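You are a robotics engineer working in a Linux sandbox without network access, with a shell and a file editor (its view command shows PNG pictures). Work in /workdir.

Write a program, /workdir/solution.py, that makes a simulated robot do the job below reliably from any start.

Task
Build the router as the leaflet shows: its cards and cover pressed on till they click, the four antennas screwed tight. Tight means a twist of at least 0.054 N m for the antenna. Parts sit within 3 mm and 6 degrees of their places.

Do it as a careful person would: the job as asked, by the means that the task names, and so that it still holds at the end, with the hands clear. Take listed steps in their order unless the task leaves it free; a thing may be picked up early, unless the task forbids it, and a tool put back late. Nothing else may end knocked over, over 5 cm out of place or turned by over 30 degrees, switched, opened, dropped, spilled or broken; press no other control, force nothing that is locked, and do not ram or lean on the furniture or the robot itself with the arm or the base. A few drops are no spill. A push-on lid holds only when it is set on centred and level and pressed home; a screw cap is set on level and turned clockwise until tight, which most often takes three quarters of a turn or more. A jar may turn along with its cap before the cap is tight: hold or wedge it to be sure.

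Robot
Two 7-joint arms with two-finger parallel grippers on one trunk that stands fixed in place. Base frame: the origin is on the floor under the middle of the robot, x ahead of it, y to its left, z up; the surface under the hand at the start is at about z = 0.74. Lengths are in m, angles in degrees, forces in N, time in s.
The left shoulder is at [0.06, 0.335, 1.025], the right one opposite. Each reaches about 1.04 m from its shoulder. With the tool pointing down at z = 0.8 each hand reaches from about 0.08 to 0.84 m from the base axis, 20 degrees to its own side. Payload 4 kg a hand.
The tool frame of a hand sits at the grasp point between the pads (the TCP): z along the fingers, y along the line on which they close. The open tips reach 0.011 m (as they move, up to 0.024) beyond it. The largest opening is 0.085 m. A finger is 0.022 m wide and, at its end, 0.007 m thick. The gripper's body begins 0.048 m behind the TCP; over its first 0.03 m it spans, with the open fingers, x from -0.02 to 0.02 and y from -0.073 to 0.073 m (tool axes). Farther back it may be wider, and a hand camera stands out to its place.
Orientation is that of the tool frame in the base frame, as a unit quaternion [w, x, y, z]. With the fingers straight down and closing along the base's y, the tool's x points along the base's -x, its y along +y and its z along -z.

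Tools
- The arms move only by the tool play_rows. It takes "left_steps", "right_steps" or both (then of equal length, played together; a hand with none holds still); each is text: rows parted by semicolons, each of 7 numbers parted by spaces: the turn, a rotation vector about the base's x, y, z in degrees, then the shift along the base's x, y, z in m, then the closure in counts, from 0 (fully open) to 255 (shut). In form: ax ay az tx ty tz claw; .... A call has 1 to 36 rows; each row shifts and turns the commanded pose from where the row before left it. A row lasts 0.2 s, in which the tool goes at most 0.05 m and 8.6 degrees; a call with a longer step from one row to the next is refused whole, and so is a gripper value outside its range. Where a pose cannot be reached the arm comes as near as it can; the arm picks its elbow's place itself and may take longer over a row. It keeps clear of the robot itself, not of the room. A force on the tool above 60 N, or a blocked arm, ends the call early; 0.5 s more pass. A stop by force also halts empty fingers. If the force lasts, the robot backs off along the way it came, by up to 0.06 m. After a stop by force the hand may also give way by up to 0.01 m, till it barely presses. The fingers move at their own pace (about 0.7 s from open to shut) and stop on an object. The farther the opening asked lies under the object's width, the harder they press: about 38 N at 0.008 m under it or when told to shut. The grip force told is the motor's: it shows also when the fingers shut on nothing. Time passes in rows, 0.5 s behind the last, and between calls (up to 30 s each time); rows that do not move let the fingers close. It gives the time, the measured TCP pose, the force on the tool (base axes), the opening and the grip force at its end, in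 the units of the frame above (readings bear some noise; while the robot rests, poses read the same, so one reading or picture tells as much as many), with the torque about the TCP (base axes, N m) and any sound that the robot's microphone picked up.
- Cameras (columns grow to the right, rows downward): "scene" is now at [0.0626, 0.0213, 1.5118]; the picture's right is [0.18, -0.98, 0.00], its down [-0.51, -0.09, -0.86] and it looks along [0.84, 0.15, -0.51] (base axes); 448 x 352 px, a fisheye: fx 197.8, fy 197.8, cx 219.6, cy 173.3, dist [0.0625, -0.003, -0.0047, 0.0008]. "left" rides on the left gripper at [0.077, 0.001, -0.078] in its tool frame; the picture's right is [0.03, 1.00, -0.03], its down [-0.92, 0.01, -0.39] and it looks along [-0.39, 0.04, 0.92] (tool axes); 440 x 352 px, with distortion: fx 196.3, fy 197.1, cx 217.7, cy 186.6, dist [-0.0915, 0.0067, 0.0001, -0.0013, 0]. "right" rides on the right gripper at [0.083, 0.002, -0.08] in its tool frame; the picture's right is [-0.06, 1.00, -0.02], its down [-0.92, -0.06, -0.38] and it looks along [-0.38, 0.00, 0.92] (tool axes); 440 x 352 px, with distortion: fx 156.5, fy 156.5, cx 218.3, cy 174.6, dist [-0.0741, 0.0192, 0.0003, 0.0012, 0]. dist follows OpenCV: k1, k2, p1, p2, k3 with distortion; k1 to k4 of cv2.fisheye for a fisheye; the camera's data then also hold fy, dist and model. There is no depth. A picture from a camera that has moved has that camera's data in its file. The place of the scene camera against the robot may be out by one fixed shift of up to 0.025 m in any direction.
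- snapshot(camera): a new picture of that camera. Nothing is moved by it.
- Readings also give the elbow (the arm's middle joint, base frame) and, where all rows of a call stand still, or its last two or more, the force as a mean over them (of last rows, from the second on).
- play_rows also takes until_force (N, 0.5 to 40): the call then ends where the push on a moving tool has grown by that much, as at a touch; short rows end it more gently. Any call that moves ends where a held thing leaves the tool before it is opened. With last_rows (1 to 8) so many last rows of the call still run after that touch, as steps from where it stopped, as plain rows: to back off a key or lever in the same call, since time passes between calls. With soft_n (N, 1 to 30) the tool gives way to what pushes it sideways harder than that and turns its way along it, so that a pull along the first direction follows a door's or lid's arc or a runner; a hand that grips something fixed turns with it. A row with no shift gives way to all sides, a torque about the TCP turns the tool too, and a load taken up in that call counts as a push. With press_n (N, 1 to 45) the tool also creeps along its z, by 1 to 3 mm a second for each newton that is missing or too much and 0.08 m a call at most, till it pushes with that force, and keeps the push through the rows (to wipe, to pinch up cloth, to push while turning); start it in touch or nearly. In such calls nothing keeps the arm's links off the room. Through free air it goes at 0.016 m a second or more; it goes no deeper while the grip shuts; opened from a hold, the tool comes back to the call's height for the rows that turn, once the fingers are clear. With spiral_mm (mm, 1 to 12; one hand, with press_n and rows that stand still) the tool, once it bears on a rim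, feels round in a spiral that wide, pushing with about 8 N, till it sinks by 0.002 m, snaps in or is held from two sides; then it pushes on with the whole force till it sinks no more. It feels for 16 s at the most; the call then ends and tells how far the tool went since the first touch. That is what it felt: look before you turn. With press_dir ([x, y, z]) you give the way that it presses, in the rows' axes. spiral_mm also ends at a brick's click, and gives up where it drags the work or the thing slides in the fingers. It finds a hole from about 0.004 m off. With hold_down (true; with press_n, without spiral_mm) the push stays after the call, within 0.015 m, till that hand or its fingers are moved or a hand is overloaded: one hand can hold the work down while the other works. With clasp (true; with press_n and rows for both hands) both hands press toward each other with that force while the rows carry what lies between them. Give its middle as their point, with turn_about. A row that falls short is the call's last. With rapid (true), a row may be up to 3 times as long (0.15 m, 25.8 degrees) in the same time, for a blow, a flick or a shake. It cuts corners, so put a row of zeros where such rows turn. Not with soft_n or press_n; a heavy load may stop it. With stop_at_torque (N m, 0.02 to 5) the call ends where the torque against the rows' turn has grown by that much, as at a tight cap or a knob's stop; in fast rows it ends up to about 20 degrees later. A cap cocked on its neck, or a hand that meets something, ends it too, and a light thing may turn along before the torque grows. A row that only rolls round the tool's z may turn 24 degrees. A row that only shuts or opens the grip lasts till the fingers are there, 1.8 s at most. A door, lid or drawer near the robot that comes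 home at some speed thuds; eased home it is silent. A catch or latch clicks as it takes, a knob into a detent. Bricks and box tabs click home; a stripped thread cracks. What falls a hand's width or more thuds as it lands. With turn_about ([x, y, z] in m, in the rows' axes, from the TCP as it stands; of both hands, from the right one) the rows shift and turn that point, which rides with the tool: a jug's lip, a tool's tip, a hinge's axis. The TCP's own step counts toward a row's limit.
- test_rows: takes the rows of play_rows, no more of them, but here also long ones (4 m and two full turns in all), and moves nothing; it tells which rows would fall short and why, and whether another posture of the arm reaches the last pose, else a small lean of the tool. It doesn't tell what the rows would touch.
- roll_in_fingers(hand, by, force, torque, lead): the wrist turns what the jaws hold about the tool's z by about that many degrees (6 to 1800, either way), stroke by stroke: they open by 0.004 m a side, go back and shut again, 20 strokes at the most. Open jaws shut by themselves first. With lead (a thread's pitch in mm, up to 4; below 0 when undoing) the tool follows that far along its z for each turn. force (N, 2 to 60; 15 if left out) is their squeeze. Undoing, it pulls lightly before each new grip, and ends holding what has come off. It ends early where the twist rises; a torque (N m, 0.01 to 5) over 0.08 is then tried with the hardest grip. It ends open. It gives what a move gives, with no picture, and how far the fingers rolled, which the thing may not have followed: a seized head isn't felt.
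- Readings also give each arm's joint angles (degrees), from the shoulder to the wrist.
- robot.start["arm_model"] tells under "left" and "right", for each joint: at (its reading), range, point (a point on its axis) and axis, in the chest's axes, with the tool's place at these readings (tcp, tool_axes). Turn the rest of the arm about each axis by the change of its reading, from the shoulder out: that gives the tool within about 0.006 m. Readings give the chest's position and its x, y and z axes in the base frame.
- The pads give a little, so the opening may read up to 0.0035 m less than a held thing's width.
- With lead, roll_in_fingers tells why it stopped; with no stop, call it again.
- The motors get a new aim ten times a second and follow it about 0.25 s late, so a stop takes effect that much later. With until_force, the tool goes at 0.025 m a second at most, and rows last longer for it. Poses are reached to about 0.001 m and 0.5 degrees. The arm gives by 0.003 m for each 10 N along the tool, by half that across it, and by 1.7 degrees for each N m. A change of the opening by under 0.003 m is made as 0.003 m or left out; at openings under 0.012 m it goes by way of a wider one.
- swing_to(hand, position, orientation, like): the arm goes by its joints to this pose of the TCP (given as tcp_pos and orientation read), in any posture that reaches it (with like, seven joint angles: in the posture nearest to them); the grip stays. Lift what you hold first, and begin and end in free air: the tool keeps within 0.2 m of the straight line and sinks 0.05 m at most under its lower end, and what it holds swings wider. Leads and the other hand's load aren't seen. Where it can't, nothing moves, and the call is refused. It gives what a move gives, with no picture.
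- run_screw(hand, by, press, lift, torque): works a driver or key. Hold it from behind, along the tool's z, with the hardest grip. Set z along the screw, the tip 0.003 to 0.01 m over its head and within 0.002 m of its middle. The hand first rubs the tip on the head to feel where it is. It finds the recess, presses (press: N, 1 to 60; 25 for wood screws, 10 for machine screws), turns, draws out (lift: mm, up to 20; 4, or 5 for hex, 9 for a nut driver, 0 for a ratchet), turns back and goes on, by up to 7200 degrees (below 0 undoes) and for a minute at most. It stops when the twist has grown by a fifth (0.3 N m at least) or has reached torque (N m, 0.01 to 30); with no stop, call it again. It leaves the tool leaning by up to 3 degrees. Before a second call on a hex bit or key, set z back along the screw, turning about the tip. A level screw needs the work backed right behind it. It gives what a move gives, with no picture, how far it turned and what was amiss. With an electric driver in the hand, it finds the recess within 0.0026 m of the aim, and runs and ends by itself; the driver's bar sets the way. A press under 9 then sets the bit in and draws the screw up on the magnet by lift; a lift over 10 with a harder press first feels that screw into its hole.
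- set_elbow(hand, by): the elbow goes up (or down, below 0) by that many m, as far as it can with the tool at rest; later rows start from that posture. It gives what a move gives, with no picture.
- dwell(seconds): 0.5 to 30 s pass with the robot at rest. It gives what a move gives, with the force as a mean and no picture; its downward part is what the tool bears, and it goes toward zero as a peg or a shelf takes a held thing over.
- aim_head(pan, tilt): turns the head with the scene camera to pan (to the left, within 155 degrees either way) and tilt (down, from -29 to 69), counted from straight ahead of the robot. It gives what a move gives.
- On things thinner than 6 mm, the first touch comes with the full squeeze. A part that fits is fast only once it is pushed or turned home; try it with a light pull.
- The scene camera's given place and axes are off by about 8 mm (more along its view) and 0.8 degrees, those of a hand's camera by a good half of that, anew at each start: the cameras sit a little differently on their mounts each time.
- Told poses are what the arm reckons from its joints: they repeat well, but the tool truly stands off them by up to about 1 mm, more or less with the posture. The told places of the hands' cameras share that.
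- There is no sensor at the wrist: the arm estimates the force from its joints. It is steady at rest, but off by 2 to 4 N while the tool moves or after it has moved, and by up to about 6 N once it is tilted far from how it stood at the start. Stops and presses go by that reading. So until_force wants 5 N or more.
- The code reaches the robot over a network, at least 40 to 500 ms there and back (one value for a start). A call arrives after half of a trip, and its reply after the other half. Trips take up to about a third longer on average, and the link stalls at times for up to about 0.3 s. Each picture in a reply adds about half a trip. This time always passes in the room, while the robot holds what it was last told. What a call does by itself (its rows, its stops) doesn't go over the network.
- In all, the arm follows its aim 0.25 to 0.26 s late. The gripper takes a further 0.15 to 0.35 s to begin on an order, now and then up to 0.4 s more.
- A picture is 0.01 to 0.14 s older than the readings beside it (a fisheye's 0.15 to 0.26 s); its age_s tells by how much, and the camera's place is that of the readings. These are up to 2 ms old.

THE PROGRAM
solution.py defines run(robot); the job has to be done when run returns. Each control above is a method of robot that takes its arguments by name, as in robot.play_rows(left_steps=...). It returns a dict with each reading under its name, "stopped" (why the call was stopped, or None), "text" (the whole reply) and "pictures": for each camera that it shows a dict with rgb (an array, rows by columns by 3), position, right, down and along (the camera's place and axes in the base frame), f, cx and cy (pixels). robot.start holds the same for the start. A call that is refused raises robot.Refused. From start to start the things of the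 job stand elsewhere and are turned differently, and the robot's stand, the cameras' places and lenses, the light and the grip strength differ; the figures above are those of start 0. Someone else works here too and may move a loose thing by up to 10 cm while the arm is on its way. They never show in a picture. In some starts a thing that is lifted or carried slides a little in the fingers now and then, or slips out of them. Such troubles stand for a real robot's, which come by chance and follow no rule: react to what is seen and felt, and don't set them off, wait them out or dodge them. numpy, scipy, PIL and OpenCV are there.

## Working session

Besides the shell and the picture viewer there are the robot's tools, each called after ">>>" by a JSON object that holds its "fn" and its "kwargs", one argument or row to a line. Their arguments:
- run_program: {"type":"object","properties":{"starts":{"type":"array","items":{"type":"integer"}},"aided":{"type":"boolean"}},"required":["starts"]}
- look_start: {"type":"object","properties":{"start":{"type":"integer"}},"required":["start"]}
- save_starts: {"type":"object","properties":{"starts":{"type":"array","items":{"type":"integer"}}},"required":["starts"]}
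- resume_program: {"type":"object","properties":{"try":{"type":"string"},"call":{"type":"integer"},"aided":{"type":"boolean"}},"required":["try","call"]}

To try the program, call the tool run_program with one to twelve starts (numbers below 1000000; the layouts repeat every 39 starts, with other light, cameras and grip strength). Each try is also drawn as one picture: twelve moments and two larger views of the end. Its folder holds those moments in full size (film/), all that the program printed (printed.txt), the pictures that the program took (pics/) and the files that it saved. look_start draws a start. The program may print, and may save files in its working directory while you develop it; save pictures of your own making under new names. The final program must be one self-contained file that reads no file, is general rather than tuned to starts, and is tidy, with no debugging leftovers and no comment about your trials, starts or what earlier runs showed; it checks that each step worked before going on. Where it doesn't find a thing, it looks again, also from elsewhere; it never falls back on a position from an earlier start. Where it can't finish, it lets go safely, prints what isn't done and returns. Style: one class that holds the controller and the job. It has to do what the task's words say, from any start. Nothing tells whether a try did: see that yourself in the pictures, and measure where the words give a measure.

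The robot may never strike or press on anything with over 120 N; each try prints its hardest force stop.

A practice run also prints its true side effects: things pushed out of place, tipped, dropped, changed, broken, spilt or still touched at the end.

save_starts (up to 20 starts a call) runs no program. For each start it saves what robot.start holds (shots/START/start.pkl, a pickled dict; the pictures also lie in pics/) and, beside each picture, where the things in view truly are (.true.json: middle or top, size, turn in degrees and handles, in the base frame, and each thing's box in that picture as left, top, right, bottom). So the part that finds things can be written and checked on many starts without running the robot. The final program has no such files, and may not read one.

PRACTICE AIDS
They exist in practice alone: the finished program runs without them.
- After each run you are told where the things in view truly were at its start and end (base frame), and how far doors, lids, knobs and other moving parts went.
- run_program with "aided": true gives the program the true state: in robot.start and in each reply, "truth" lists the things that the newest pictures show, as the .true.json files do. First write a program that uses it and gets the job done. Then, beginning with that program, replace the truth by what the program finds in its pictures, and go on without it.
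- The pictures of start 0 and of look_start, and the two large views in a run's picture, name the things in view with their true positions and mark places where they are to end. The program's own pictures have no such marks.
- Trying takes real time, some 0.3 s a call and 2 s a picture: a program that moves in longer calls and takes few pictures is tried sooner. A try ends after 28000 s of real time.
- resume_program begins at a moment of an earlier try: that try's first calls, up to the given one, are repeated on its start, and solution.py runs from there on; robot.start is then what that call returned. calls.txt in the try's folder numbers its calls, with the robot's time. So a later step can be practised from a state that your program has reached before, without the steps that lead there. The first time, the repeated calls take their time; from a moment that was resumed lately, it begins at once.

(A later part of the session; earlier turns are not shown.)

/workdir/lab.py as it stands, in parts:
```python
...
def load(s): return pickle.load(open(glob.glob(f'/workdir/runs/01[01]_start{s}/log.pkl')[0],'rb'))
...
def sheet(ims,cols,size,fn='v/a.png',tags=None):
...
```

```bash
cd /workdir && cat src/b_shapes.py src/c_fit.py
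```

```text
# ---------------------------------------------------------------- shapes

def oblong(width, depth, x=0, y=0):
    return np.array([[-width, -depth], [width, -depth], [width, depth], [-width, depth]]) / 2 + (x, y)


def circle(width, x=0, y=0):
    angles = np.radians(np.arange(0, 360, 30))
    return np.c_[np.cos(angles), np.sin(angles)] * width * 0.51 + (x, y)


def notched(width, depth, notch, x=0, y=0):
    ring = oblong(width, depth, x, y)
    return np.r_[ring[:2], ring[2] - [(0, notch), (notch, notch), (notch, 0)], ring[3:]]


def solid(*layers):
    """A drawable shape from upright prisms: (foot, top, the top's patch, the walls' patch, outlines).

    A patch is an area of one colour, named by that colour; walls that face different ways are patches of their own.
    """
    faces = []
    for foot, top, lid, wall, rings in layers:
        for ring in rings if wall else ():
            for a, b in zip(ring, np.roll(ring, -1, 0)):
                normal = np.array([b[1] - a[1], a[0] - b[0], 0]) / norm(b - a)
                way = round(heading(normal) / 90) % 4 if len(ring) < 12 else 0
                faces.append(([np.array([[*a, foot], [*b, foot], [*b, top], [*a, top]])], normal, f"{wall} {way}"))
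        if wall and foot == layers[0][0]:
            faces.append(([np.c_[ring, np.zeros(len(ring))] for ring in rings], -UP, f"{wall} under"))
        if lid:
            faces.append(([np.c_[ring, np.full(len(ring), top)] for ring in rings], UP, lid))
    outlines, normals, patches = zip(*faces)
    names = list(dict.fromkeys(("ground",) + patches))
    counter = itertools.count()
    rings = [[np.array([next(counter) for _ in ring]) for ring in face] for face in outlines]
    middles = np.array([face[0].mean(0) for face in outlines])
    return Record(points=np.vstack(sum(outlines, [])), rings=rings, first=[face[0][0] for face in rings],
                  normal=np.array(normals), middle=middles, level=(middles * normals).sum(1), names=names,
                  heights=np.array([face[0][[0, -1], 2] for face in outlines]),
                  patch=np.array([names.index(name) for name in patches]))


def painted(height, *patterns):
    return [(height, height, patch, None, rings) for patch, *rings in patterns]


def card_shape(colour, length):
    return solid((0, 3, colour + " base", colour, [oblong(30, length)]),
                 (3, 9, "white", "steel", [oblong(29.4, length - 0.6)]),
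                 *painted(9, (colour, oblong(23.4, length - 8.6)), ("white stripe", oblong(18.5, length / 5 - 0.2))))


def sink_shape(colour, width, height, fins):
    return solid((0, 3.5, colour + " shaded", colour + " base", [oblong(width, width)]),
                 (3.5, height, colour, colour, [oblong(1.4, width - 0.3, x) for x in np.linspace(-1, 1, fins) * (width / 2 - 0.7)]))


def board_shape():
    pads, rims = [], []
    for patch, (width, depth, x, y) in SOCKETS.items():
        pads.append((patch, oblong(width + 1.1, depth + 1.1, x, y)))
        rims += [oblong(width + 4.1, depth + 4.1, x, y), pads[-1][1][::-1]]
    can = [oblong(21.7, 29.7, -14, -21)]
    return solid((0, 2, "green", "green", [notched(181, 102, 12)]), *painted(2.3, *pads),
                 (2.3, 5.4, "black", "black", rims), (2.3, 5.4, None, "steel", can), (5.4, 16, "white", "steel", can))


def shell_shape():
    outline = oblong(248, 158.6)
    pockets = [notched(183, 104.3, 12, *BAY), oblong(38.5, 69.3, *BATTERY_POCKET), oblong(57.5, 11.4, *GUIDE_SLOT)]
    corner = np.array([(0, 0), (0, -17.5), (6.5, -17.5), (6.5, 6.5), (-17.5, 6.5), (-17.5, 0)]) + (125.5, 80.5)
    clamps = [(corner * (x, y))[::x * y] for x in (-1, 1) for y in (-1, 1)]
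    return solid((0, 11.5, "black", "black", clamps), (0, 11.5, None, "white", [outline]),
                 (11.5, DECK, None, "white", [outline]),
                 *painted(FLOOR, ("white floor", *pockets[:2]), ("steel slot", pockets[2])),
                 (FLOOR, DECK, None, "white pocket", [ring[::-1] for ring in pockets]),
                 *painted(DECK, ("white", outline, *pockets)),
                 (DECK, LIP, "white lip", "white lip", [oblong(242, 128, 0, -12.2), oblong(238, 124, 0, -12.2)[::-1]]),
                 (DECK, 25.2, "yellow", "yellow", [circle(5, *stud) for stud in STUDS]))


def kind(shape, size, base, seats, depth, low, repeat=180, grip=None, clicks=False):
    """A kind of part. Its `seats` lie in the frame of its `base`, `depth` under their rims; it looks the same
    every `repeat` degrees; the fingers take it by `grip`, reaching down to `low` above its foot."""
    box = block((-size[0] / 2, size[0] / 2), (-size[1] / 2, size[1] / 2), (0, size[2]))
    return Record(shape=shape, size=np.array(size, float), box=box, base=base, seats=seats, depth=depth, low=low,
                  repeat=repeat, grip=box if grip is None else block(*grip), clicks=clicks)


def socketed(shape, height, patches, low, **options):
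    return kind(shape, (*SOCKETS[patches[0]][:2], height), "main board",
                [(*SOCKETS[patch][2:], 2) for patch in patches], 3.4, low, **options)


FLOOR, DECK, LIP = 9.8, 17.8, 23.0
BAY, BATTERY_POCKET, GUIDE_SLOT = (-24.3, -5.1), (95.3, -5.9), (-24.3, -66.8)
STUDS = [(x, 67.7) for x in (93, 31, -31, -93)]
SOCKETS = {"blue": (30, 42, -63.8, 25.9), "red": (30, 36, -17.8, 25.9), "yellow": (30, 30, 28.1, 25.9),
           "steel back": (22, 22, 70.1, 18.9), "steel front": (22, 22, 26.1, -26), "steel wide": (36, 36, -61.9, -26),
           "grey": (30, 30, 69.1, -27)}
VENTS = [oblong(2.2, 32, x, y) for x in np.linspace(-109.1, 109.1, 32) for y in (-36, 36)]
KINDS = {
    "shell": kind(shell_shape(), (250, 160, LIP), None, [], 0, 0, repeat=360),
    "main board": kind(board_shape(), (181, 102, 16), "shell", [(*BAY, FLOOR)], 8, 7, repeat=360,
                       grip=((-25, -3), (-36, -6), (2, 16))),
    "blue card": socketed(card_shape("blue", 42), 9, ["blue"], 3.5, clicks=True),
    "red card": socketed(card_shape("red", 36), 9, ["red"], 3.5, clicks=True),
    "yellow card": socketed(card_shape("yellow", 30), 9, ["yellow"], 3.5, clicks=True),
    "small heat sink": socketed(sink_shape("steel", 22, 15, 6), 15, ["steel back", "steel front"], 6.5),
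    "copper heat sink": socketed(sink_shape("copper", 36, 18, 9), 18, ["steel wide"], 8),
    "fan": socketed(solid((0, 11.6, "grey", "black", [oblong(29.4, 29.4)]), *painted(11.6, ("grey blades", circle(25))),
                          *painted(12, ("steel", circle(11.5)))), 12, ["grey"], 6, repeat=90),
    "light guide": kind(solid((0, 20, "cream", "cream", [oblong(55.8, 8.8)]),
                              *painted(20, ("lime", *[circle(4, x) for x in range(-22, 23, 11)]))),
                        (56, 9, 20), "shell", [(*GUIDE_SLOT, FLOOR)], 8, 12),
    "battery": kind(solid((2.5, 17, "purple edge", "purple", [oblong(35.8, 66.4)]),
                          *painted(19.2, ("purple", oblong(31, 61.5)), ("white", oblong(22.2, 40.2)), ("black", oblong(22.2, 6)))),
                    (37, 68, 19), "shell", [(*BATTERY_POCKET, FLOOR)], 8, 9),
    "cover": kind(solid((0.5, 18.6, "grey", "grey", [oblong(247.5, 133)]), *painted(18.6, ("black", *VENTS)),
                        (18.6, 31, "grey handle", "grey handle", [oblong(124.5, 20.5)])),
                  (250, 136, 31), "shell", [(0, -12.2, DECK)], 5, 20.5, grip=((-62, 62), (-10.5, 10.5), (19, 31)), clicks=True),
    "antenna": kind(solid((0, 20, "black", "black", [circle(12.2)]), (20, 137.3, "black", "black", [circle(11.2)]),
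                          (137.3, 140, "black tip", "black", [circle(7.5)])),
                    (13, 13, 140), "shell", [(*stud, DECK + 2.5) for stud in STUDS], 5, 116, repeat=1),
}
COLOURS = {"ground": (0, 0, 0), "white": (1, 1, 1.03), "steel": (0.85, 0.85, 0.88), "grey": (0.33, 0.32, 0.34),
           "black": (0.17, 0.17, 0.18), "cream": (1.02, 1.02, 0.92), "lime": (0.45, 0.8, 0.45), "green": (0.25, 0.52, 0.28),
           "blue": (0.22, 0.5, 0.95), "red": (0.95, 0.2, 0.17), "yellow": (1.05, 0.88, 0.25), "purple": (0.5, 0.37, 0.72),
           "copper": (0.85, 0.43, 0.17)}


# ---------------------------------------------------------------- matching shapes to pictures

def camera_pose(picture):
    pose = frame(np.array(picture["position"]) * 1000)
    pose[:3, :3] = Rotation.from_matrix(np.c_[picture["right"], picture["down"], picture["along"]]).as_matrix()
    return pose


def straighten(picture):
    """A picture without its lens distortion; `told` is where the robot believes the camera to be."""
    height, width = picture["rgb"].shape[:2]
    focal, middle = picture["f"], np.array([width / 2 + 30, height / 2 + 24])
    lens = np.array([[focal, 0, picture["cx"]], [0, picture.get("fy", focal), picture["cy"]], [0, 0, 1]])
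    pinhole = np.array([[focal, 0, middle[0]], [0, focal, middle[1]], [0, 0, 1]])
    u, v = cv2.initUndistortRectifyMap(lens, np.array(picture.get("dist", [0] * 5), float), None, pinhole,
                                       (width + 60, height + 48), cv2.CV_32FC1)
    rgb = cv2.remap(picture["rgb"].astype(np.float32), u, v, cv2.INTER_CUBIC, borderMode=cv2.BORDER_REPLICATE)
    clear = ((u > 1) & (v > 1) & (u < width - 2) & (v < height - 2)).astype(np.uint8)
    told = camera_pose(picture)
    return Record(rgb=rgb, clear=clear, focal=focal, middle=middle, told=told, camera=told)


def project(view, points):
    seen = carry(inv(view.camera), points)
    return seen[..., :2] / np.maximum(seen[..., 2:], 5) * view.focal + view.middle


def plan_view(view, plane, half_width, half_depth, pitch, clear):
    """A view redrawn as a map of a plane (columns along its x, rows along its y), and where the map is valid."""
    x, y = np.meshgrid(np.arange(-half_width, half_width + pitch / 2, pitch),
                       np.arange(-half_depth, half_depth + pitch / 2, pitch))
    pixels = project(view, carry(plane, np.dstack([x, y, 0 * x]))).astype(np.float32)
    return (cv2.remap(view.rgb, pixels, None, cv2.INTER_CUBIC, borderMode=cv2.BORDER_REPLICATE),
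            cv2.remap(clear, pixels, None, cv2.INTER_NEAREST))


def shadow(view, blocks):
    """The pixels of a view that these blocks cover."""
    covered = np.zeros_like(view.clear)
    for box in blocks:
        corners = carry(box, CUBE)
        if carry(inv(view.camera), corners)[:, 2].max() > 5:
            cv2.fillConvexPoly(covered, cv2.convexHull(np.round(project(view, corners)).astype(np.int32)), 1)
    return covered


def blur(image, width):
    if width < 0.05:
        return image
    return cv2.GaussianBlur(image, (0, 0), width, borderType=cv2.BORDER_REPLICATE).reshape(image.shape)


def render(shape, seen, scale, view, softness):
    """Draws a shape whose pose in the camera's frame is `seen`: each patch's share in each pixel."""
    points = carry(seen, shape.points * scale)
    depth = np.maximum(points[:, 2], 5)
    pixels = points[:, :2] / depth[:, None] * view.focal + view.middle
    margin = int(4 * softness + 5)
    low = np.maximum(pixels.min(0).astype(int) - margin, 0)
    high = np.minimum(pixels.max(0).astype(int) + margin + 1, view.clear.shape[::-1])
    width, height = map(int, high - low)
    if min(width, height) < 12 or depth.max() < 20:
        return None
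    fine = 4 if width * height < 20000 else 3
    corners = np.round(((pixels - low + 0.5) * fine - 0.5) * 16).astype(np.int32)
    eye = inv(seen)[:3, 3] / scale
    facing = np.flatnonzero(shape.normal @ eye > shape.level)
    below = np.abs(shape.heights[facing] - eye[2]).mean(1).round(3)
    beyond = norm(shape.middle[facing] - eye, axis=1) * (shape.normal[facing, 2] == 0)
    order = facing[np.lexsort((facing, -beyond, -below))]
    rank = np.zeros((height * fine, width * fine), np.uint8)
    for number, face in enumerate(order, 1):
        cv2.fillPoly(rank, [corners[ring] for ring in shape.rings[face]], number, cv2.LINE_8, 4)
    patches, codes = np.unique(np.r_[0, shape.patch[order]], return_inverse=True)
    code = cv2.LUT(rank, np.resize(codes, 256).astype(np.uint8))
    share = np.stack([blur(cv2.resize(cv2.compare(code, k, cv2.CMP_EQ), (width, height), interpolation=cv2.INTER_AREA)
                           .astype(np.float32) / 255, softness) for k in range(len(patches))])
    return Record(window=np.s_[low[1]:high[1], low[0]:high[0]], fine=fine, depth=depth, order=order, rank=rank,
                  patches=patches, code=code, share=share, focal=view.focal * fine,
                  middle=(view.middle - low + 0.5) * fine - 0.5)


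def colour_in(share, rgb, usable, softness):
    """The colour of each patch that best explains a picture, and its gentle changes from place to place."""
    weights, flat = (share * usable).reshape(len(share), -1), rgb.reshape(-1, 3)
    area = weights.sum(1)
    mean = (weights @ flat + 1e-3 * flat.mean(0)) / (area[:, None] + 1e-3)
    ridge = 0.02 * area + 0.3
    tones = np.linalg.solve(weights @ weights.T + np.diag(ridge), weights @ flat + ridge[:, None] * mean)
    tones = np.clip(tones, 0, 270).astype(np.float32)
    rest = np.dstack([rgb - np.tensordot(share, tones, (0, 0)), np.ones_like(usable)])
    shades = np.empty(share.shape + (3,), np.float32)
    shades[:] = tones[:, None, None]
    for k, patch in enumerate(share):
        power, reach, floor = (16, 1.0, 0.003) if k == 0 else (4, 1.6, 0.03)
        pure = cv2.pow(patch * (patch > 0.1), power) * usable
        if pure.sum() > 15:
            local = cv2.resize(rest * pure[..., None], None, fx=1 / 3, fy=1 / 3, interpolation=cv2.INTER_AREA)
            local = blur(local, (1 + softness) / 2 * reach)
            shades[k] += cv2.resize(local[..., :3] / (local[..., 3:] + floor), usable.shape[::-1])
    return tones, area, shades


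def edge_rates(shape, seen, scale, drawn, shades):
    """How a drawing's colours change with the shape's shift, turn and size; last, how much edge a pixel holds."""
    code, fine = drawn.code, drawn.fine
    upright, level = np.argwhere(code[:, 1:] != code[:, :-1]), np.argwhere(code[1:] != code[:-1])
    here, there = np.r_[upright, level], np.r_[upright + (0, 1), level + (1, 0)]
    row, column = (here // fine).T
    jump = shades[code[tuple(here.T)], row, column] - shades[code[tuple(there.T)], row, column]
    face = drawn.order[np.maximum(drawn.rank[tuple(here.T)], drawn.rank[tuple(there.T)]).astype(int) - 1]
    ray = np.c_[((here + there)[:, ::-1] / 2 - drawn.middle) / drawn.focal, np.ones(len(here))]
    normal = shape.normal[face] @ seen[:3, :3].T
    depth = (shape.level[face] * scale + normal @ seen[:3, 3]) / np.minimum((normal * ray).sum(1), -1e-4)
    depth = np.clip(depth, np.minimum.reduceat(drawn.depth, shape.first)[face],
                    np.maximum.reduceat(drawn.depth, shape.first)[face])
    spot = carry(inv(seen), ray * depth[:, None])
    across = (there - here)[:, ::-1]
    push = (np.c_[across, -(across * ray[:, :2]).sum(1)] * (drawn.focal / fine ** 2 / depth)[:, None]) @ seen[:3, :3]
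    rate = np.c_[push, np.radians(np.cross(spot, push)), (spot * push).sum(1) / 100]
    rates = np.c_[(jump[:, :, None] * rate[:, None]).reshape(-1, 21), np.full(len(here), 1 / fine)]
    height, width = drawn.share.shape[1:]
    gather = csr_matrix((np.ones(len(here), np.float32), (row * width + column, np.arange(len(here)))),
                        (width * height, len(here)))
    return (gather @ rates.astype(np.float32)).reshape(height, width, 22)


def compare(view, clear, shape, seen, scale, haze):
    """Sets a drawing of the shape against a view: what is left unexplained, and the way to a better pose."""
    softness = math.hypot(0.6, haze)
    drawn = render(shape, seen, scale, view, softness)
    if drawn is None:
        return None
    rgb = blur(view.rgb[drawn.window], haze)
    usable = (blur(clear[drawn.window].astype(np.float32), softness) > 0.97).astype(np.float32)
    if (usable * (1 - drawn.share[0])).sum() < 20:
        return None
    tones, area, shades = colour_in(drawn.share, rgb, usable, softness)
    rest = rgb - np.einsum("kyx,kyxc->yxc", drawn.share, shades)
    rates = blur(edge_rates(shape, seen, scale, drawn, shades), softness)
    near = (rates[..., 21] > 0.01) & (usable > 0)
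    if near.sum() < 20:
        return None
    slopes = rates[near][:, :21].reshape(-1, 7)
    error = blur((rest * rest).sum(2), 0.8)[near]
    noise = np.median(error) + 6
    weighted = slopes * np.repeat(1 / (noise + error / 6) / 4 / (1 + softness ** 2), 3)[:, None]
    return Record(firmness=(weighted.T @ slopes).astype(float), pull=(weighted.T @ rest[near].ravel()).astype(float),
                  drawn=drawn, tones=tones, area=area, rgb=rgb, rest=rest, usable=usable, shades=shades, edges=rates[..., 21])


def fit(shape, pose, scale, sights, spread, hazes, camera_spread=(1e-4,) * 6, guess=None):
    """Moves a shape till its drawings match the views; `sights` pairs each view with its usable pixels.

    `spread` says how far the pose (in its own axes) and the scale (percent) may be off, `camera_spread`
    the same for the camera on its bracket. The pictures are blurred by each of `hazes` in turn.
    """
    first_pose, first_scale, shifted = pose, scale, np.eye(4)
    pose = pose if guess is None else guess
    prior = 1 / np.r_[spread, [1e-4] * (7 - len(spread)), camera_spread] ** 2
    wobble = np.r_[[0.1] * 3, [0.03] * 3, 0.1] ** 2
    for haze in hazes:
        for _ in range(6):
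            firmness = np.diag(prior)
            pull = -prior * np.r_[twist(inv(first_pose) @ pose), 100 * math.log(scale / first_scale), twist(shifted)]
            matches = []
            for view, clear in sights:
                eye = inv(pose) @ view.camera @ shifted
                match = compare(view, clear, shape, inv(eye), scale, haze)
                if match:
                    link = np.eye(7, 13)
                    link[:3, 7:10] = link[3:6, 10:] = -eye[:3, :3]
                    link[:3, 10:] = -np.radians(np.cross(eye[:3, 3], eye[:3, :3].T).T)
                    eased = link.T @ inv(np.eye(7) + match.firmness * wobble)
                    firmness += eased @ match.firmness @ link
                    pull += eased @ match.pull
                    matches.append(match)
            step = np.linalg.solve(firmness, pull) * 1.2
            pose, shifted = pose @ frame(step[:3], step[3:6]), shifted @ frame(step[7:10], step[10:])
            scale *= math.exp(step[6] / 100)
            if np.abs(step).max() < 0.05 + 0.15 * haze:
                break
    return Record(pose=pose, scale=scale, shifted=shifted, matches=matches, doubt=np.sqrt(np.diag(inv(firmness))))
```

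```bash
cd /workdir && cat src/d_search.py dev_survey.py
```

```text
# ---------------------------------------------------------------- searching pictures

def palette(shape, patches):
    words = [shape.names[patch].split() for patch in patches]
    return np.float32([np.multiply(COLOURS[name[0]], 0.6 if "shaded" in name else 1) for name in words])


def sketch(shape, pose, scale, pitch, reach):
    """A shape as seen from far above: its colours and how much of each pixel it covers."""
    side = 2 * reach + 1
    above = Record(focal=1e4 / pitch, middle=np.array([reach, reach]), clear=np.ones((side, side)))
    drawn = render(shape, inv(frame((0, 0, 1e4), (180, 0, 0))) @ pose, scale, above, 0.7)
    colours, cover = np.zeros((side, side, 3), np.float32), np.zeros((side, side), np.float32)
    cover[drawn.window] = 1 - drawn.share[0]
    colours[drawn.window] = np.tensordot(drawn.share, palette(shape, drawn.patches), (0, 0))
    return (colours / (cover[..., None] + 1e-3))[::-1].copy(), cover[::-1].copy()


def edge_ways(picture):
    """Per pixel the way that an edge runs there (as a doubled angle), much the same for faint and strong edges."""
    slope = (cv2.Scharr(picture, -1, 1, 0) + 1j * cv2.Scharr(picture, -1, 0, 1)) / 32
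    way = (slope ** 2).sum(2) / (blur((np.abs(slope) ** 2).sum(2), E1) + E0 ** 2)
    return blur(np.dstack([way.real, way.imag]), E2)


def tints(picture):
    """Per pixel a vector whose direction tells the hue and, more loosely, the brightness."""
    grey = np.maximum(picture.mean(-1, keepdims=True), 0) + 0.1
    return np.concatenate([(picture + 0.1) / grey - 1, E3 * np.log(grey / 0.7), np.full_like(grey, E4)], axis=-1)


def likeness(features, pattern, weights):
    """The cosine between a weighted pattern and a map of features, for each place of the pattern's middle."""
    def slide(image, kernel):
        return cv2.filter2D(image, -1, kernel, borderType=cv2.BORDER_REPLICATE)

    common = sum(slide(features[..., k], pattern[..., k] * weights) for k in range(pattern.shape[2]))
    own = ((pattern ** 2).sum(2) * weights).sum()
    return np.maximum(common, 0) / np.sqrt(own * np.maximum(slide((features ** 2).sum(2), weights), 0.3 * own))


def peaks(score, floor, apart, most):
    """The (row, column) of the highest places of a map, some way apart."""
    score, found = score.copy(), []
    while len(found) < most and score.max() > floor:
        row, column = np.unravel_index(score.argmax(), score.shape)
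        found.append((row, column))
        cv2.circle(score, (int(column), int(row)), int(apart), -1, -1)
    return found


def scan(view, clear, sort, scale, plane, half, lying=np.eye(4)):
    """Likely poses, with their scores, of a kind of part that lies on a plane within `half` of its origin."""
    size = np.abs(lying[:3, :3]) @ sort.size * scale
    lying = placed(lying, (size[2] * UP - sort.size[2] * scale * lying[:3, 2]) / 2)
    top = plane @ frame(UP * min(size[2], 18))
    pitch = max(size[:2].max() / 60, (view.camera[2, 3] - top[2, 3]) / view.focal)
    half = round(half / pitch) * pitch
    picture, valid = plan_view(view, top, half, half, pitch, clear)
    edges, hues = edge_ways(picture / view.white) * valid[..., None], tints(picture / view.white)
    turns = np.arange(0, 360 if tilt(lying) > 1 else sort.repeat, 10 if size[:2].max() < 100 else 5)
    reach = int(norm(size[:2]) / 2 / pitch) + 6
    scores = np.empty((len(turns), *valid.shape))
    for score, turn in zip(scores, turns):
        colours, cover = sketch(sort.shape, spin(turn) @ lying, scale, pitch, reach)
        outlined = edge_ways(np.dstack([(colours - 0.5) * cover[..., None], 0.4 * cover]))
        score[:] = likeness(edges, outlined, cv2.dilate(cover, np.ones((E5, E5)))) * likeness(hues, tints(colours), cover ** 4)
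    best = scores.max(0) * (blur(valid.astype(np.float32), size[:2].min() / pitch / 3) > 0.8)
    return [(best[row, column], plane @ frame((column * pitch - half, row * pitch - half, 0))
             @ spin(turns[scores[:, row, column].argmax()]) @ lying)
            for row, column in peaks(best, 0.1, size[:2].max() / pitch * 0.7, 4)]

E0,E1,E2,E3,E4,E5=0.06,1.0,0.7,0.3,0.2,5

import pickle, time
class Dev:
    def __init__(self, robot):
        self.robot = robot
        self.now = robot.start
        self.aim = {hand: self.pose(hand) for hand in HANDS}
        self.opening = {hand: WIDE for hand in HANDS}
        self.log = []
        self.bracket = {}
        for hand in HANDS:
            pic = robot.start['pictures'][hand]
            T = np.eye(4); T[:3] = np.c_[pic['right'], pic['down'], pic['along'], np.array(pic['position'])*1000]
            self.bracket[hand] = inv(self.pose(hand)) @ T

    def pose(self, hand):
        w, x, y, z = self.now[hand + "_orientation"]
        return frame(np.array(self.now[hand + "_tcp_pos"]) * 1000, Rotation.from_quat([x, y, z, w]).as_rotvec(degrees=True))

    def shoulder(self, hand):
        return (np.array(self.robot.start["arm_model"][hand]["point"][1]) + self.robot.start["chest position"]) * 1000

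    def posture(self, hand, pose):
        upper, fore, wrist = 421, 314, 309.5
        arm = carry(pose, (0, 0, -wrist)) - self.shoulder(hand)
        span = norm(arm)
        if not 280 < span < 722:
            return None
        elbow = math.acos((span ** 2 - upper ** 2 - fore ** 2) / (2 * upper * fore))
        pitch = math.acos(arm[2] / span) - math.atan2(fore * math.sin(elbow), upper + fore * math.cos(elbow))
        pitch, elbow = math.degrees(pitch), math.degrees(elbow)
        rest = inv(spin(heading(arm)) @ nod(pitch + elbow)) @ pose
        side = HANDS[hand]
        joints = np.array([-side * heading(arm), pitch, 0, elbow, side * heading(rest[:2, 2]), tilt(rest), -side * heading(rest[2, :2])])
        return joints if rest[0, 2] > 0.3 and joints[5] < 110 and abs(joints[6]) < 145 else None

    def play(self, hand, poses, **options):
        claw = round(255 * (1 - self.opening[hand] / WIDE))
        for first in range(0, len(poses), 36):
            rows = []
            for pose in poses[first:first + 36]:
                step = step_between(self.aim[hand], pose)
                rows.append("%.4f %.4f %.4f %.6f %.6f %.6f %d" % (*step[3:], *step[:3] / 1000, claw))
                self.aim[hand] = pose
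            self.now = self.robot.play_rows(**{hand + "_steps": ";".join(rows)}, **options)
            if self.now["stopped"] or norm(step_between(self.aim[hand], self.pose(hand))) > 6:
                self.aim[hand] = self.pose(hand)
                return False
        return True

    def swing(self, hand, pose):
        x, y, z, w = Rotation.from_matrix(pose[:3, :3]).as_quat().tolist()
        self.now = self.robot.swing_to(hand=hand, position=(pose[:3, 3] / 1000).tolist(), orientation=[w, x, y, z], like=self.posture(hand, pose).tolist())
        self.aim[hand] = pose

    def route(self, hand, start, end, pace=40):
        ends = []
        for pose in (start, end):
            lean = bend(-UP, pose[:3, 2])
            outward = heading(pose[:3, 3] - self.shoulder(hand))
            roll = heading((spin(-outward) @ frame(turn=-lean) @ pose)[:, 0])
            ends.append(np.r_[pose[:3, 3], lean, outward + roll])
        way = ends[1] - ends[0]
        count = math.ceil(max(norm(way[:3]) / pace, (norm(way[3:6]) + abs(way[6])) / 8.4, 0.5))
        return [frame(p[:3], p[3:6]) @ spin(p[6] + 180) @ DOWN for p in np.linspace(*ends, count + 1)[1:]]

    def vantage(self, hand, point, distance, outward=0, across=0, roll=0):
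        facing = spin(heading(point - self.shoulder(hand)))
        for more in sorted(range(-60, 60, 3), key=abs):
            sight = facing @ frame(turn=(across, -outward - more, 0))
            pose = sight @ spin(180 + roll) @ nod(13) @ DOWN
            pose = placed(pose, point + sight[:3, 2] * distance - carry(pose, self.bracket[hand][:3, 3]))
            if self.posture(hand, pose) is not None:
                return pose

    def snap(self, cam, tag):
        r = self.robot.snapshot(camera=cam)
        self.log.append(dict(tag=tag, cam=cam, pic=r['pictures'][cam], truth=r.get('truth'), state={k: v for k, v in self.now.items() if k not in ('pictures', 'truth', 'arm_model')}))
        return r

    def look(self, hand, tag, *a, **k):
        pose = self.vantage(hand, np.array(a[0], float), *a[1:], **k)
        if pose is None: print('no vantage', tag); return
        q = self.posture(hand, pose)
        self.play(hand, self.route(hand, self.aim[hand], pose) + [pose] * 2)
        e = step_between(pose, self.pose(hand))
        print(tag, self.now['time_s'], q.round(), np.round(self.now[hand + '_joint angles']), round(norm(e[:3]), 1), round(norm(e[3:]), 1), self.now['stopped'], file=self.out)
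        return self.snap(hand, tag)

def run(robot):
    t0 = time.time()
    d = Dev(robot); d.out = open('moves.txt', 'w')
    np.set_printoptions(suppress=True, linewidth=200)
    park = {h: frame((400, 420 * s, 1050)) @ spin(180) @ DOWN for h, s in HANDS.items()}
    for h in HANDS: d.swing(h, park[h])
    d.now = robot.aim_head(pan=0, tilt=50)
    T = d.snap('scene', 'all')['truth']
    T += d.look('right', 'find', (620, 0, 750), 400)['truth']
    get = lambda n: [t for t in T if n in t['name']]
    sh = (get('shell') + get('teal'))[0]
    S = frame(np.r_[sh['centre'][:2], get('cover')[0]['foot_top_z'][0]] * 1000) @ spin(sh['yaw']) @ frame((0, 38 * ('teal' in sh['name']), 0))
    for h in HANDS:
        for a in ((280, 0, 0, 0), (230, 10, 0, 90), (220, 10, -35, 30), (200, 30, 0, 0), (220, 10, 35, -30), (230, 10, 0, -90), (190, -20, 0, 0)):
            if h == 'left' and a[2] < 0: a = (300,) + a[1:]
            d.look(h, 'cal', carry(S, (0, 0, 20)), *a)
        for lean in range(0, 50, 5):
            P = spin(heading(S[:3, 3] - d.shoulder(h)) + 180) @ nod(lean) @ DOWN
            P = placed(P, carry(S, (-25, -10, 24)) - carry(P, (-11, 0, fingertip(0))))
            if d.posture(h, raised(P, 30)) is not None: break
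        d.opening[h] = 0
        d.play(h, d.route(h, d.aim[h], raised(P, 30)) + d.route(h, raised(P, 30), P, 10) + [P] * 2)
        d.play(h, d.route(h, P, raised(P, -20), 1), until_force=5)
        d.snap(h, 'touch')
        print('touch', h, lean, d.now['stopped'] is not None, carry(inv(S) @ d.pose(h), (-11, 0, fingertip(0))).round(1), d.now[h + '_ft_force'], sh['size'])
        d.play(h, d.route(h, d.aim[h], raised(P, 60), 20))
        d.opening[h] = WIDE
        d.look(h, 'up', carry(S, (0, 0, 0)), 340)
        if h == 'right':
            for x, y in ((250, 70), (420, 70), (420, -120), (250, -120), (50, -150)):
                T += d.look(h, 'sweep', carry(S, (x, y, 0)), 260)['truth']
            seen = []
            for t in T:
                if any(k in t['name'] for k in ('card', 'sink', 'fan', 'batt', 'guide', 'main')) and all(norm(np.subtract(t['centre'], u['centre'])) > 0.005 for u in seen): seen.append(t)
            for t in sorted(seen, key=lambda t: t['centre'][1]):
                d.look(h, 'top ' + t['name'], np.array(t['centre']) * 1000, 190 if 'main' in t['name'] else 150)
        else:
            d.look(h, 'cover', carry(S, (-280, -110, 0)), 340)
            d.look(h, 'cover', carry(S, (-280, -110, 20)), 240, 35)
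            d.look(h, 'ant', carry(S, (-280, 50, 70)), 290, 45)
            d.look(h, 'ant', carry(S, (-280, 50, 70)), 290, 35, 25)
            d.look(h, 'ant', carry(S, (-280, 50, 70)), 290, 35, -25)
            d.look(h, 'ant', carry(S, (-280, 50, 70)), 290, 0)
            d.look(h, 'leaf', carry(S, (0, 290, 130)), 250, 45); print([t for l in d.log for t in l['truth'] if 'leaf' in t['name']][:1])
        P = placed(d.aim[h], np.r_[d.aim[h][:2, 3] - [40, 0], max(d.aim[h][2, 3], 950)])
        d.play(h, d.route(h, d.aim[h], P) + d.route(h, P, park[h]))
    d.snap('scene', 'all')
    pickle.dump(d.log, open('log.pkl', 'wb')); d.out.close()
    print('wall', time.time() - t0, d.now['time_s'])
```

```bash
cd /workdir && cat lab.py t4.py cal.py
```

```text
import os
os.environ['OMP_NUM_THREADS']=os.environ['OPENBLAS_NUM_THREADS']='1'
import pickle,glob,time,sys
for _f in sorted(glob.glob('/workdir/src/*.py')): exec(compile(open(_f).read(),_f,'exec'))
cv2.setNumThreads(1)
np.set_printoptions(suppress=True,linewidth=220,precision=2)
STARTS=list(range(13))+[14]
def load(s): return pickle.load(open(glob.glob(f'/workdir/runs/01[01]_start{s}/log.pkl')[0],'rb'))
def toolpose(st,h):
    w,x,y,z=st[h+'_orientation']; return frame(np.array(st[h+'_tcp_pos'])*1000,Rotation.from_quat([x,y,z,w]).as_rotvec(degrees=True))
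def mkview(l,mount=np.eye(4),soft=0.7,mask=True):
    v=straighten(l['pic']); h=l['cam']; v.camera=v.told@mount; v.softness=soft; v.tool=toolpose(l['state'],h); v.hand=h
    v.opening=max(0,l['state'][h+'_gripper_width']*1000); v.truth=l['truth']; v.tag=l['tag']
    if mask: v.clear&=1-cv2.dilate(shadow(v,v.tool@gripper(v.opening)[:-1]),np.ones((3,3)))
    return v
def tpose(t): return frame(np.array(t['centre'])*1000-[0,0,t['size'][2]*500])@spin(t['yaw'])
def alltruth(L,name): return [t for l in L for t in l['truth'] or [] if name in t['name']]
def tscale(L):
    a=b=0
    for n,sz in (('teal',(880,340)),('shell',(250,160)),('cover',(250,136))):
        for t in alltruth(L,n)[:1]:
            a+=np.dot(sz,t['size'][:2])*1000;b+=np.dot(sz,sz)
    return a/b
def save(fn,im): cv2.imwrite(fn,np.clip(im,0,255).astype(np.uint8)[:,:,::-1])
def sheet(ims,cols,size,fn='v/a.png',tags=None):
    out=[]
    for i,im in enumerate(ims):
        k=min(size[0]/im.shape[1],size[1]/im.shape[0]); im=cv2.resize(np.float32(im),(int(im.shape[1]*k),int(im.shape[0]*k)),interpolation=cv2.INTER_CUBIC if k>1 else cv2.INTER_AREA)
        z=np.zeros((size[1]+2,size[0]+2,3),np.uint8); z[:im.shape[0],:im.shape[1]]=np.clip(im if im.ndim==3 else im[...,None],0,255)
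        if tags: cv2.putText(z,str(tags[i]),(2,13),0,0.45,(0,0,0),3);cv2.putText(z,str(tags[i]),(2,13),0,0.45,(255,255,0),1)
        out.append(z)
    while len(out)%cols: out.append(out[0]*0)
    save(fn,np.vstack([np.hstack(out[i:i+cols]) for i in range(0,len(out),cols)]))
def trio(m): return np.hstack([m.rgb,(m.rgb-m.rest)*(0.5+0.5*m.usable[...,None]),128+2*m.rest*m.usable[...,None]])
def cost(m): return float((np.log1p((m.rest**2).sum(2)/300)*m.usable).sum()) if m else 0
def tune(make,p,keys,obs,steps):
    def c(p):
        m=make(p); return sum(cost(compare(v,cl,m,inv(v.camera)@P,s,0.3)) for v,cl,P,s in obs)
    for st in steps:
        for k in keys:
            a=[c({**p,k:p[k]+i*st}) for i in (-1,0,1)]; cur=a[0]+a[2]-2*a[1]
            p[k]+=st*float(np.clip((a[0]-a[2])/2/cur,-1.5,1.5) if cur>0 else np.argmin(a)-1)
        print({k:round(p[k],1) for k in keys},round(a[1]),flush=True)
    return p
def calib(): return pickle.load(open('/workdir/cal.pkl','rb'))[0]
def target(v,name):
    T=[t for t in v.truth if name in t['name']]
    return min(T,key=lambda t:norm(project(v,np.array(t['centre'])*1000)-v.middle+[0,25])) if T else None
TN={'shell':'router shell','main board':'main board','blue card':'blue radio card','red card':'red radio card','yellow card':'yellow radio card','small heat sink':'small heat sink','copper heat sink':'copper heat sink','fan':'cooling fan','light guide':'light guide','battery':'backup battery','cover':'router cover','antenna':'antenna'}
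def matcolour(v,S):
    pic,ok=plan_view(v,S@frame((0,-38,0)),390,140,6,v.clear)
    return np.median(pic[ok>0],axis=0)
def whiteratio(L,c,h):
    R=[]
    for l in L:
        if l['tag']=='cal' and l['cam']==h:
            v=mkview(l,c[h][1]); pic,ok=plan_view(v,c[h][0]@frame((0,0,18)),110,70,4,v.clear); R.append(np.percentile(pic[ok>0],75,axis=0)/matcolour(v,c[h][0]))
    return np.median(R,axis=0)
from lab import *
from multiprocessing import Pool
C=calib()
def job(s):
    L=load(s);c=C[s];S,M,_=c['right'];sc=c['scale'];wr=whiteratio(L,c,'right');Z=np.diag([sc]*3+[1])
    V=[mkview(l,M) for l in L if l['tag']=='sweep']
    for v in V: v.white=np.float32(wr*matcolour(v,S))
    boxes=[S@Z@KINDS['shell'].box];out=f'{s:2d} ';t0=time.time()
    for n in ['main board','battery','blue card','red card','yellow card','copper heat sink','fan','light guide','small heat sink']:
        k=KINDS[n];cand=[]
        for v in V:
            pl=frame(np.r_[v.camera[:2,3],S[2,3]])
            for sco,P in scan(v,v.clear&(1-shadow(v,boxes)),k,sc,pl,200 if n=='main board' else 170): cand.append((sco-0.15*(norm(P[:2,3]-pl[:2,3])/170)**2,P))
        cand.sort(key=lambda x:-x[0]);u=[]
        for a in cand:
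            if all(norm(a[1][:2,3]-b[1][:2,3])>20 for b in u): u.append(a)
        T=[tpose(t) for v in V for t in v.truth if t['name']==TN[n]]
        good=[min(norm(a[1][:2,3]-t[:2,3]) for t in T)<14 for a in u]
        m=len(k.seats);boxes+=[a[1]@Z@k.box for a,g in zip(u,good) if g]
        out+=n[:3]+' '+'/'.join('%.0f'%(a[0]*100) for a,g in zip(u,good) if g)+':%.0f'%(100*max([a[0] for a,g in zip(u,good) if not g]+[0]))+('  ' if all(good[:m]) and len(u)>=m else '! ')
    return out+' %.0fs'%(time.time()-t0)
with Pool(2) as pool: print('\n'.join(pool.map(job,STARTS)))
from lab import *
from multiprocessing import Pool
def shell(p):
    bay=notched(p['w'],p['h'],p['n'],p['x'],p['y'])
    bat=oblong(p['bw'],p['bh'],p['bx'],p['by']);gd=oblong(p['gw'],p['gh'],p['gx'],p['gy'])
    out=oblong(p['W'],p['H']);d=p['deck']
    br=[]
    for sx in(-1,1):
        for sy in(-1,1):
            a,b,t,l=125.5,80.5,p['bt'],p['bl']
            r=np.array([[a,b],[a,b-l],[a+t,b-l],[a+t,b+t],[a-l,b+t],[a-l,b]])*[sx,sy]
            br.append(r[::sx*sy])
    return solid((0,p['bz'],'clamp','clampside',br),(0,p['bz'],None,'side',[out]),(p['bz'],d,None,'side',[out]),
      (p['f'],p['f'],'floor',None,[bay]),(p['bf'],p['bf'],'floor',None,[bat]),(p['gf'],p['gf'],'gfloor',None,[gd]),
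      (p['f'],d,None,'wall',[bay[::-1]]),(p['bf'],d,None,'wall',[bat[::-1]]),(p['gf'],d,None,'wall',[gd[::-1]]),
      (d,d,'deck',None,[out,bay,bat,gd]),
      (d,p['lip'],'lip','lipside',[oblong(p['lw'],p['lh'],0,p['ly']),oblong(p['lw']-2*p['lt'],p['lh']-2*p['lt'],0,p['ly'])[::-1]]),
      (d,p['st'],'stud','studside',[circle(p['sd'],p['sp']*i/3,p['sy']) for i in(-3,-1,1,3)]))
p=dict(w=184,h=105,n=12,x=-24.5,y=-5.2,bw=38,bh=70,bx=96,by=-5.7,gw=58,gh=11,gx=-24.5,gy=-67,W=249,H=159,deck=19,bt=8,bl=17,bz=12,f=10,bf=10,gf=10,lip=25,lw=243,lh=129,ly=-12,lt=2,st=26,sd=5.2,sp=93.5,sy=68)
def one(a):
    s,p,prev=a; L=load(s); sc=tscale(L); out={}
    for h in HANDS:
        if prev: P,M,soft=prev[h]
        else: P,M,soft=tpose(alltruth(L,'shell')[0]),np.eye(4),0.8
        P[2,3]=np.mean([t['foot_top_z'][0]*1000 for t in alltruth(L,'shell')[:1]]+[(t['centre'][2]*1000-z*sc/2) for n,z in(('shell',26),('cover',31),('antenna',140)) for t in alltruth(L,n)[:1]]+[(t['foot_top_z'][1]*1000-z*sc) for n,z in(('shell',26),('cover',31),('antenna',140)) for t in alltruth(L,n)[:1]])
        V=[mkview(l,M,soft) for l in L if l['tag']=='cal' and l['cam']==h]
        m=shell(p)
        r=fit(m,P,sc,[(v,v.clear) for v in V],[3,3,.01,.01,.01,2],[0.4] if prev else [3,1.5,0.5],[5,5,8,.6,.6,.6])
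        M=M@r.shifted; ss=[0.4,0.55,0.7,0.85,1,1.2,1.4,1.7,2]; cs=[]
        for x in ss:
            c=0
            for v in V[1::2]:
                v.softness=x; v.camera=v.told@M; o=compare(v,v.clear,m,inv(v.camera)@r.pose,sc,0); w=o.usable*(1-o.drawn.share[0]>0.3); c+=(np.log1p((o.rest**2).sum(2)/300)*w).sum()/w.sum()
            cs.append(c)
        soft=ss[np.argmin(cs)]
        out[h]=(r.pose,M,soft)
    out['scale']=sc; out['true']=tpose(alltruth(L,'shell')[0])
    return out
if __name__=='__main__':
    C=[None]*14
    for rep in range(3):
        t=time.time()
        with Pool(2) as pool: C=pool.map(one,[(s,p,c) for s,c in zip(STARTS,C)])
        print(time.time()-t)
        if rep==2: break
        obs=[]
        for s,c in zip(STARTS,C):
            L=load(s)
            for h in HANDS:
                P,M,soft=c[h]
                if soft<0.9:
                    l=[l for l in L if l['tag']=='cal' and l['cam']==h][1+(s+rep)%6]; v=mkview(l,M,soft); obs.append((v,v.clear,P,c['scale']))
        print(len(obs)); p=tune(shell,p,list(p),obs[:20],(0.7,))
    for s,c in zip(STARTS,C):
        print(s,round(c['scale'],4),*[(twist(inv(c['true'])@c[h][0])[[0,1,2,5]].round(1),twist(c[h][1]).round(1),c[h][2]) for h in HANDS])
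    pickle.dump((dict(zip(STARTS,C)),p),open('cal.pkl','wb'))
```

```bash
cd /workdir && ls runs/011_start3 runs/011_start3/film old shots | head -100; cat showlog.py; python - <<'E'
from lab import *
L=load(3)
seen={}
for l in L:
    for t in l['truth'] or []:
        seen.setdefault((t['name'],tuple(np.round(t['centre'],2))),t)
for t in seen.values(): print({k:v for k,v in t.items() if k not in('box','boxes')})
E
```

```text
old:
ba.py
m1.py
m2.py
m4.py
m9.pkl
m9c.pkl

runs/011_start3:
calls.txt
film
film.png
log.pkl
moves.txt
pics
printed.txt
solution.py

runs/011_start3/film:
00_0s.png
01_16s.png
02_23s.png
03_44s.png
04_57s.png
05_69s.png
06_82s.png
07_95s.png
08_109s.png
09_130s.png
10_150s.png
11_150s.png

shots:
0
1
10
11
12
13
14
15
16
17
18
19
2
3
4
5
6
7
8
9
import pickle,sys,cv2,numpy as np
L=pickle.load(open(sys.argv[1]+'/log.pkl','rb'))
idx=list(map(int,sys.argv[4:])) or range(len(L))
sc=float(sys.argv[3])
ims=[]
for i in idx:
    im=cv2.resize(L[i]['pic']['rgb'],(int(440*sc),int(352*sc)),interpolation=cv2.INTER_CUBIC).copy()
    cv2.putText(im,f"{i} {L[i]['tag']}",(5,20),0,0.7,(255,255,0),2); ims.append(im)
n=max(1,int(2000//(440*sc)))
n=min(n,len(ims))
while len(ims)%n: ims.append(ims[0]*0)
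cv2.imwrite(sys.argv[2],np.vstack([np.hstack(ims[i:i+n]) for i in range(0,len(ims),n)])[:,:,::-1])
{'name': 'main board', 'centre': [0.43, -0.366, 0.76], 'size': [0.175, 0.098, 0.015], 'yaw': 92.0, 'tilt': 12, 'foot_top_z': [0.742, 0.778]}
{'name': 'copper heat sink', 'centre': [0.625, -0.321, 0.758], 'size': [0.035, 0.035, 0.017], 'yaw': -165.0, 'tilt': 0, 'foot_top_z': [0.749, 0.767]}
{'name': 'small heat sink', 'centre': [0.724, -0.426, 0.757], 'size': [0.021, 0.021, 0.014], 'yaw': -61.0, 'tilt': 0, 'foot_top_z': [0.749, 0.764]}
{'name': 'small heat sink', 'centre': [0.55, -0.418, 0.757], 'size': [0.021, 0.021, 0.014], 'yaw': -171.0, 'tilt': 0, 'foot_top_z': [0.749, 0.764]}
{'name': 'cooling fan', 'centre': [0.594, -0.365, 0.755], 'size': [0.029, 0.029, 0.012], 'yaw': 145.0, 'tilt': 0, 'foot_top_z': [0.749, 0.761]}
{'name': 'backup battery', 'centre': [0.752, -0.353, 0.757], 'size': [0.036, 0.066, 0.018], 'yaw': 17.0, 'tilt': 17, 'foot_top_z': [0.74, 0.773]}
{'name': 'light guide', 'centre': [0.736, -0.298, 0.759], 'size': [0.054, 0.009, 0.019], 'yaw': 70.0, 'tilt': 0, 'foot_top_z': [0.749, 0.769]}
{'name': 'blue radio card', 'centre': [0.587, -0.283, 0.754], 'size': [0.029, 0.041, 0.009], 'yaw': -60.0, 'tilt': 0, 'foot_top_z': [0.749, 0.758]}
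{'name': 'red radio card', 'centre': [0.41, -0.131, 0.754], 'size': [0.029, 0.035, 0.009], 'yaw': -52.0, 'tilt': 0, 'foot_top_z': [0.749, 0.758]}
{'name': 'yellow radio card', 'centre': [0.393, -0.071, 0.75], 'size': [0.029, 0.029, 0.009], 'yaw': 15.0, 'tilt': 16, 'foot_top_z': [0.741, 0.759]}
{'name': 'router cover', 'centre': [0.49, 0.269, 0.764], 'size': [0.241, 0.131, 0.03], 'yaw': -90.0, 'tilt': 0, 'foot_top_z': [0.749, 0.779]}
{'name': 'antenna', 'centre': [0.667, 0.355, 0.817], 'size': [0.013, 0.013, 0.135], 'yaw': 176.0, 'tilt': 0, 'foot_top_z': [0.749, 0.884]}
{'name': 'antenna', 'centre': [0.623, 0.299, 0.817], 'size': [0.013, 0.013, 0.135], 'yaw': 62.0, 'tilt': 0, 'foot_top_z': [0.749, 0.884]}
{'name': 'antenna', 'centre': [0.643, 0.275, 0.817], 'size': [0.013, 0.013, 0.135], 'yaw': -163.0, 'tilt': 0, 'foot_top_z': [0.749, 0.884]}
{'name': 'antenna', 'centre': [0.652, 0.187, 0.817], 'size': [0.013, 0.013, 0.135], 'yaw': -88.0, 'tilt': 0, 'foot_top_z': [0.749, 0.884]}
{'name': 'router shell', 'centre': [0.606, -0.007, 0.762], 'size': [0.241, 0.154, 0.025], 'yaw': -88.0, 'tilt': 0, 'foot_top_z': [0.749, 0.774]}
{'name': 'teal router board', 'centre': [0.568, -0.008, 0.752], 'size': [0.849, 0.328, 0.021], 'yaw': -88.0, 'tilt': 0, 'foot_top_z': [0.742, 0.763]}
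{'name': 'router leaflet', 'centre': [0.888, -0.07, 0.865], 'size': [0.389, 0.178, 0.246], 'yaw': -86.0, 'tilt': 0, 'foot_top_z': [0.742, 0.987]}
```

View /workdir/start0/pics/000_scene.png

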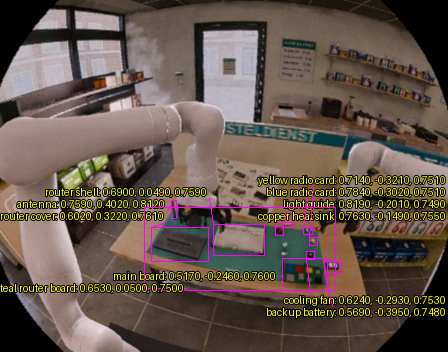

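```bash
cd /workdir && python - <<'E'
from lab import *
L=load(3)
print([(i,l['tag'],l['cam']) for i,l in enumerate(L)])
idx=[i for i,l in enumerate(L) if l['tag'] in('find','cover','ant','leaf')]+[2,4,12,14]
sheet([L[i]['pic']['rgb'] for i in idx],4,(440,352),'v/a.png',[L[i]['tag'] for i in idx])
E
```

```text
[(0, 'all', 'scene'), (1, 'find', 'right'), (2, 'cal', 'right'), (3, 'cal', 'right'), (4, 'cal', 'right'), (5, 'cal', 'right'), (6, 'cal', 'right'), (7, 'cal', 'right'), (8, 'cal', 'right'), (9, 'touch', 'right'), (10, 'up', 'right'), (11, 'sweep', 'right'), (12, 'sweep', 'right'), (13, 'sweep', 'right'), (14, 'sweep', 'right'), (15, 'sweep', 'right'), (16, 'top small heat sink', 'right'), (17, 'top small heat sink', 'right'), (18, 'top main board', 'right'), (19, 'top cooling fan', 'right'), (20, 'top backup battery', 'right'), (21, 'top copper heat sink', 'right'), (22, 'top light guide', 'right'), (23, 'top blue radio card', 'right'), (24, 'top red radio card', 'right'), (25, 'top yellow radio card', 'right'), (26, 'cal', 'left'), (27, 'cal', 'left'), (28, 'cal', 'left'), (29, 'cal', 'left'), (30, 'cal', 'left'), (31, 'cal', 'left'), (32, 'cal', 'left'), (33, 'touch', 'left'), (34, 'up', 'left'), (35, 'cover', 'left'), (36, 'cover', 'left'), (37, 'ant', 'left'), (38, 'ant', 'left'), (39, 'ant', 'left'), (40, 'ant', 'left'), (41, 'leaf', 'left'), (42, 'all', 'scene')]
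```

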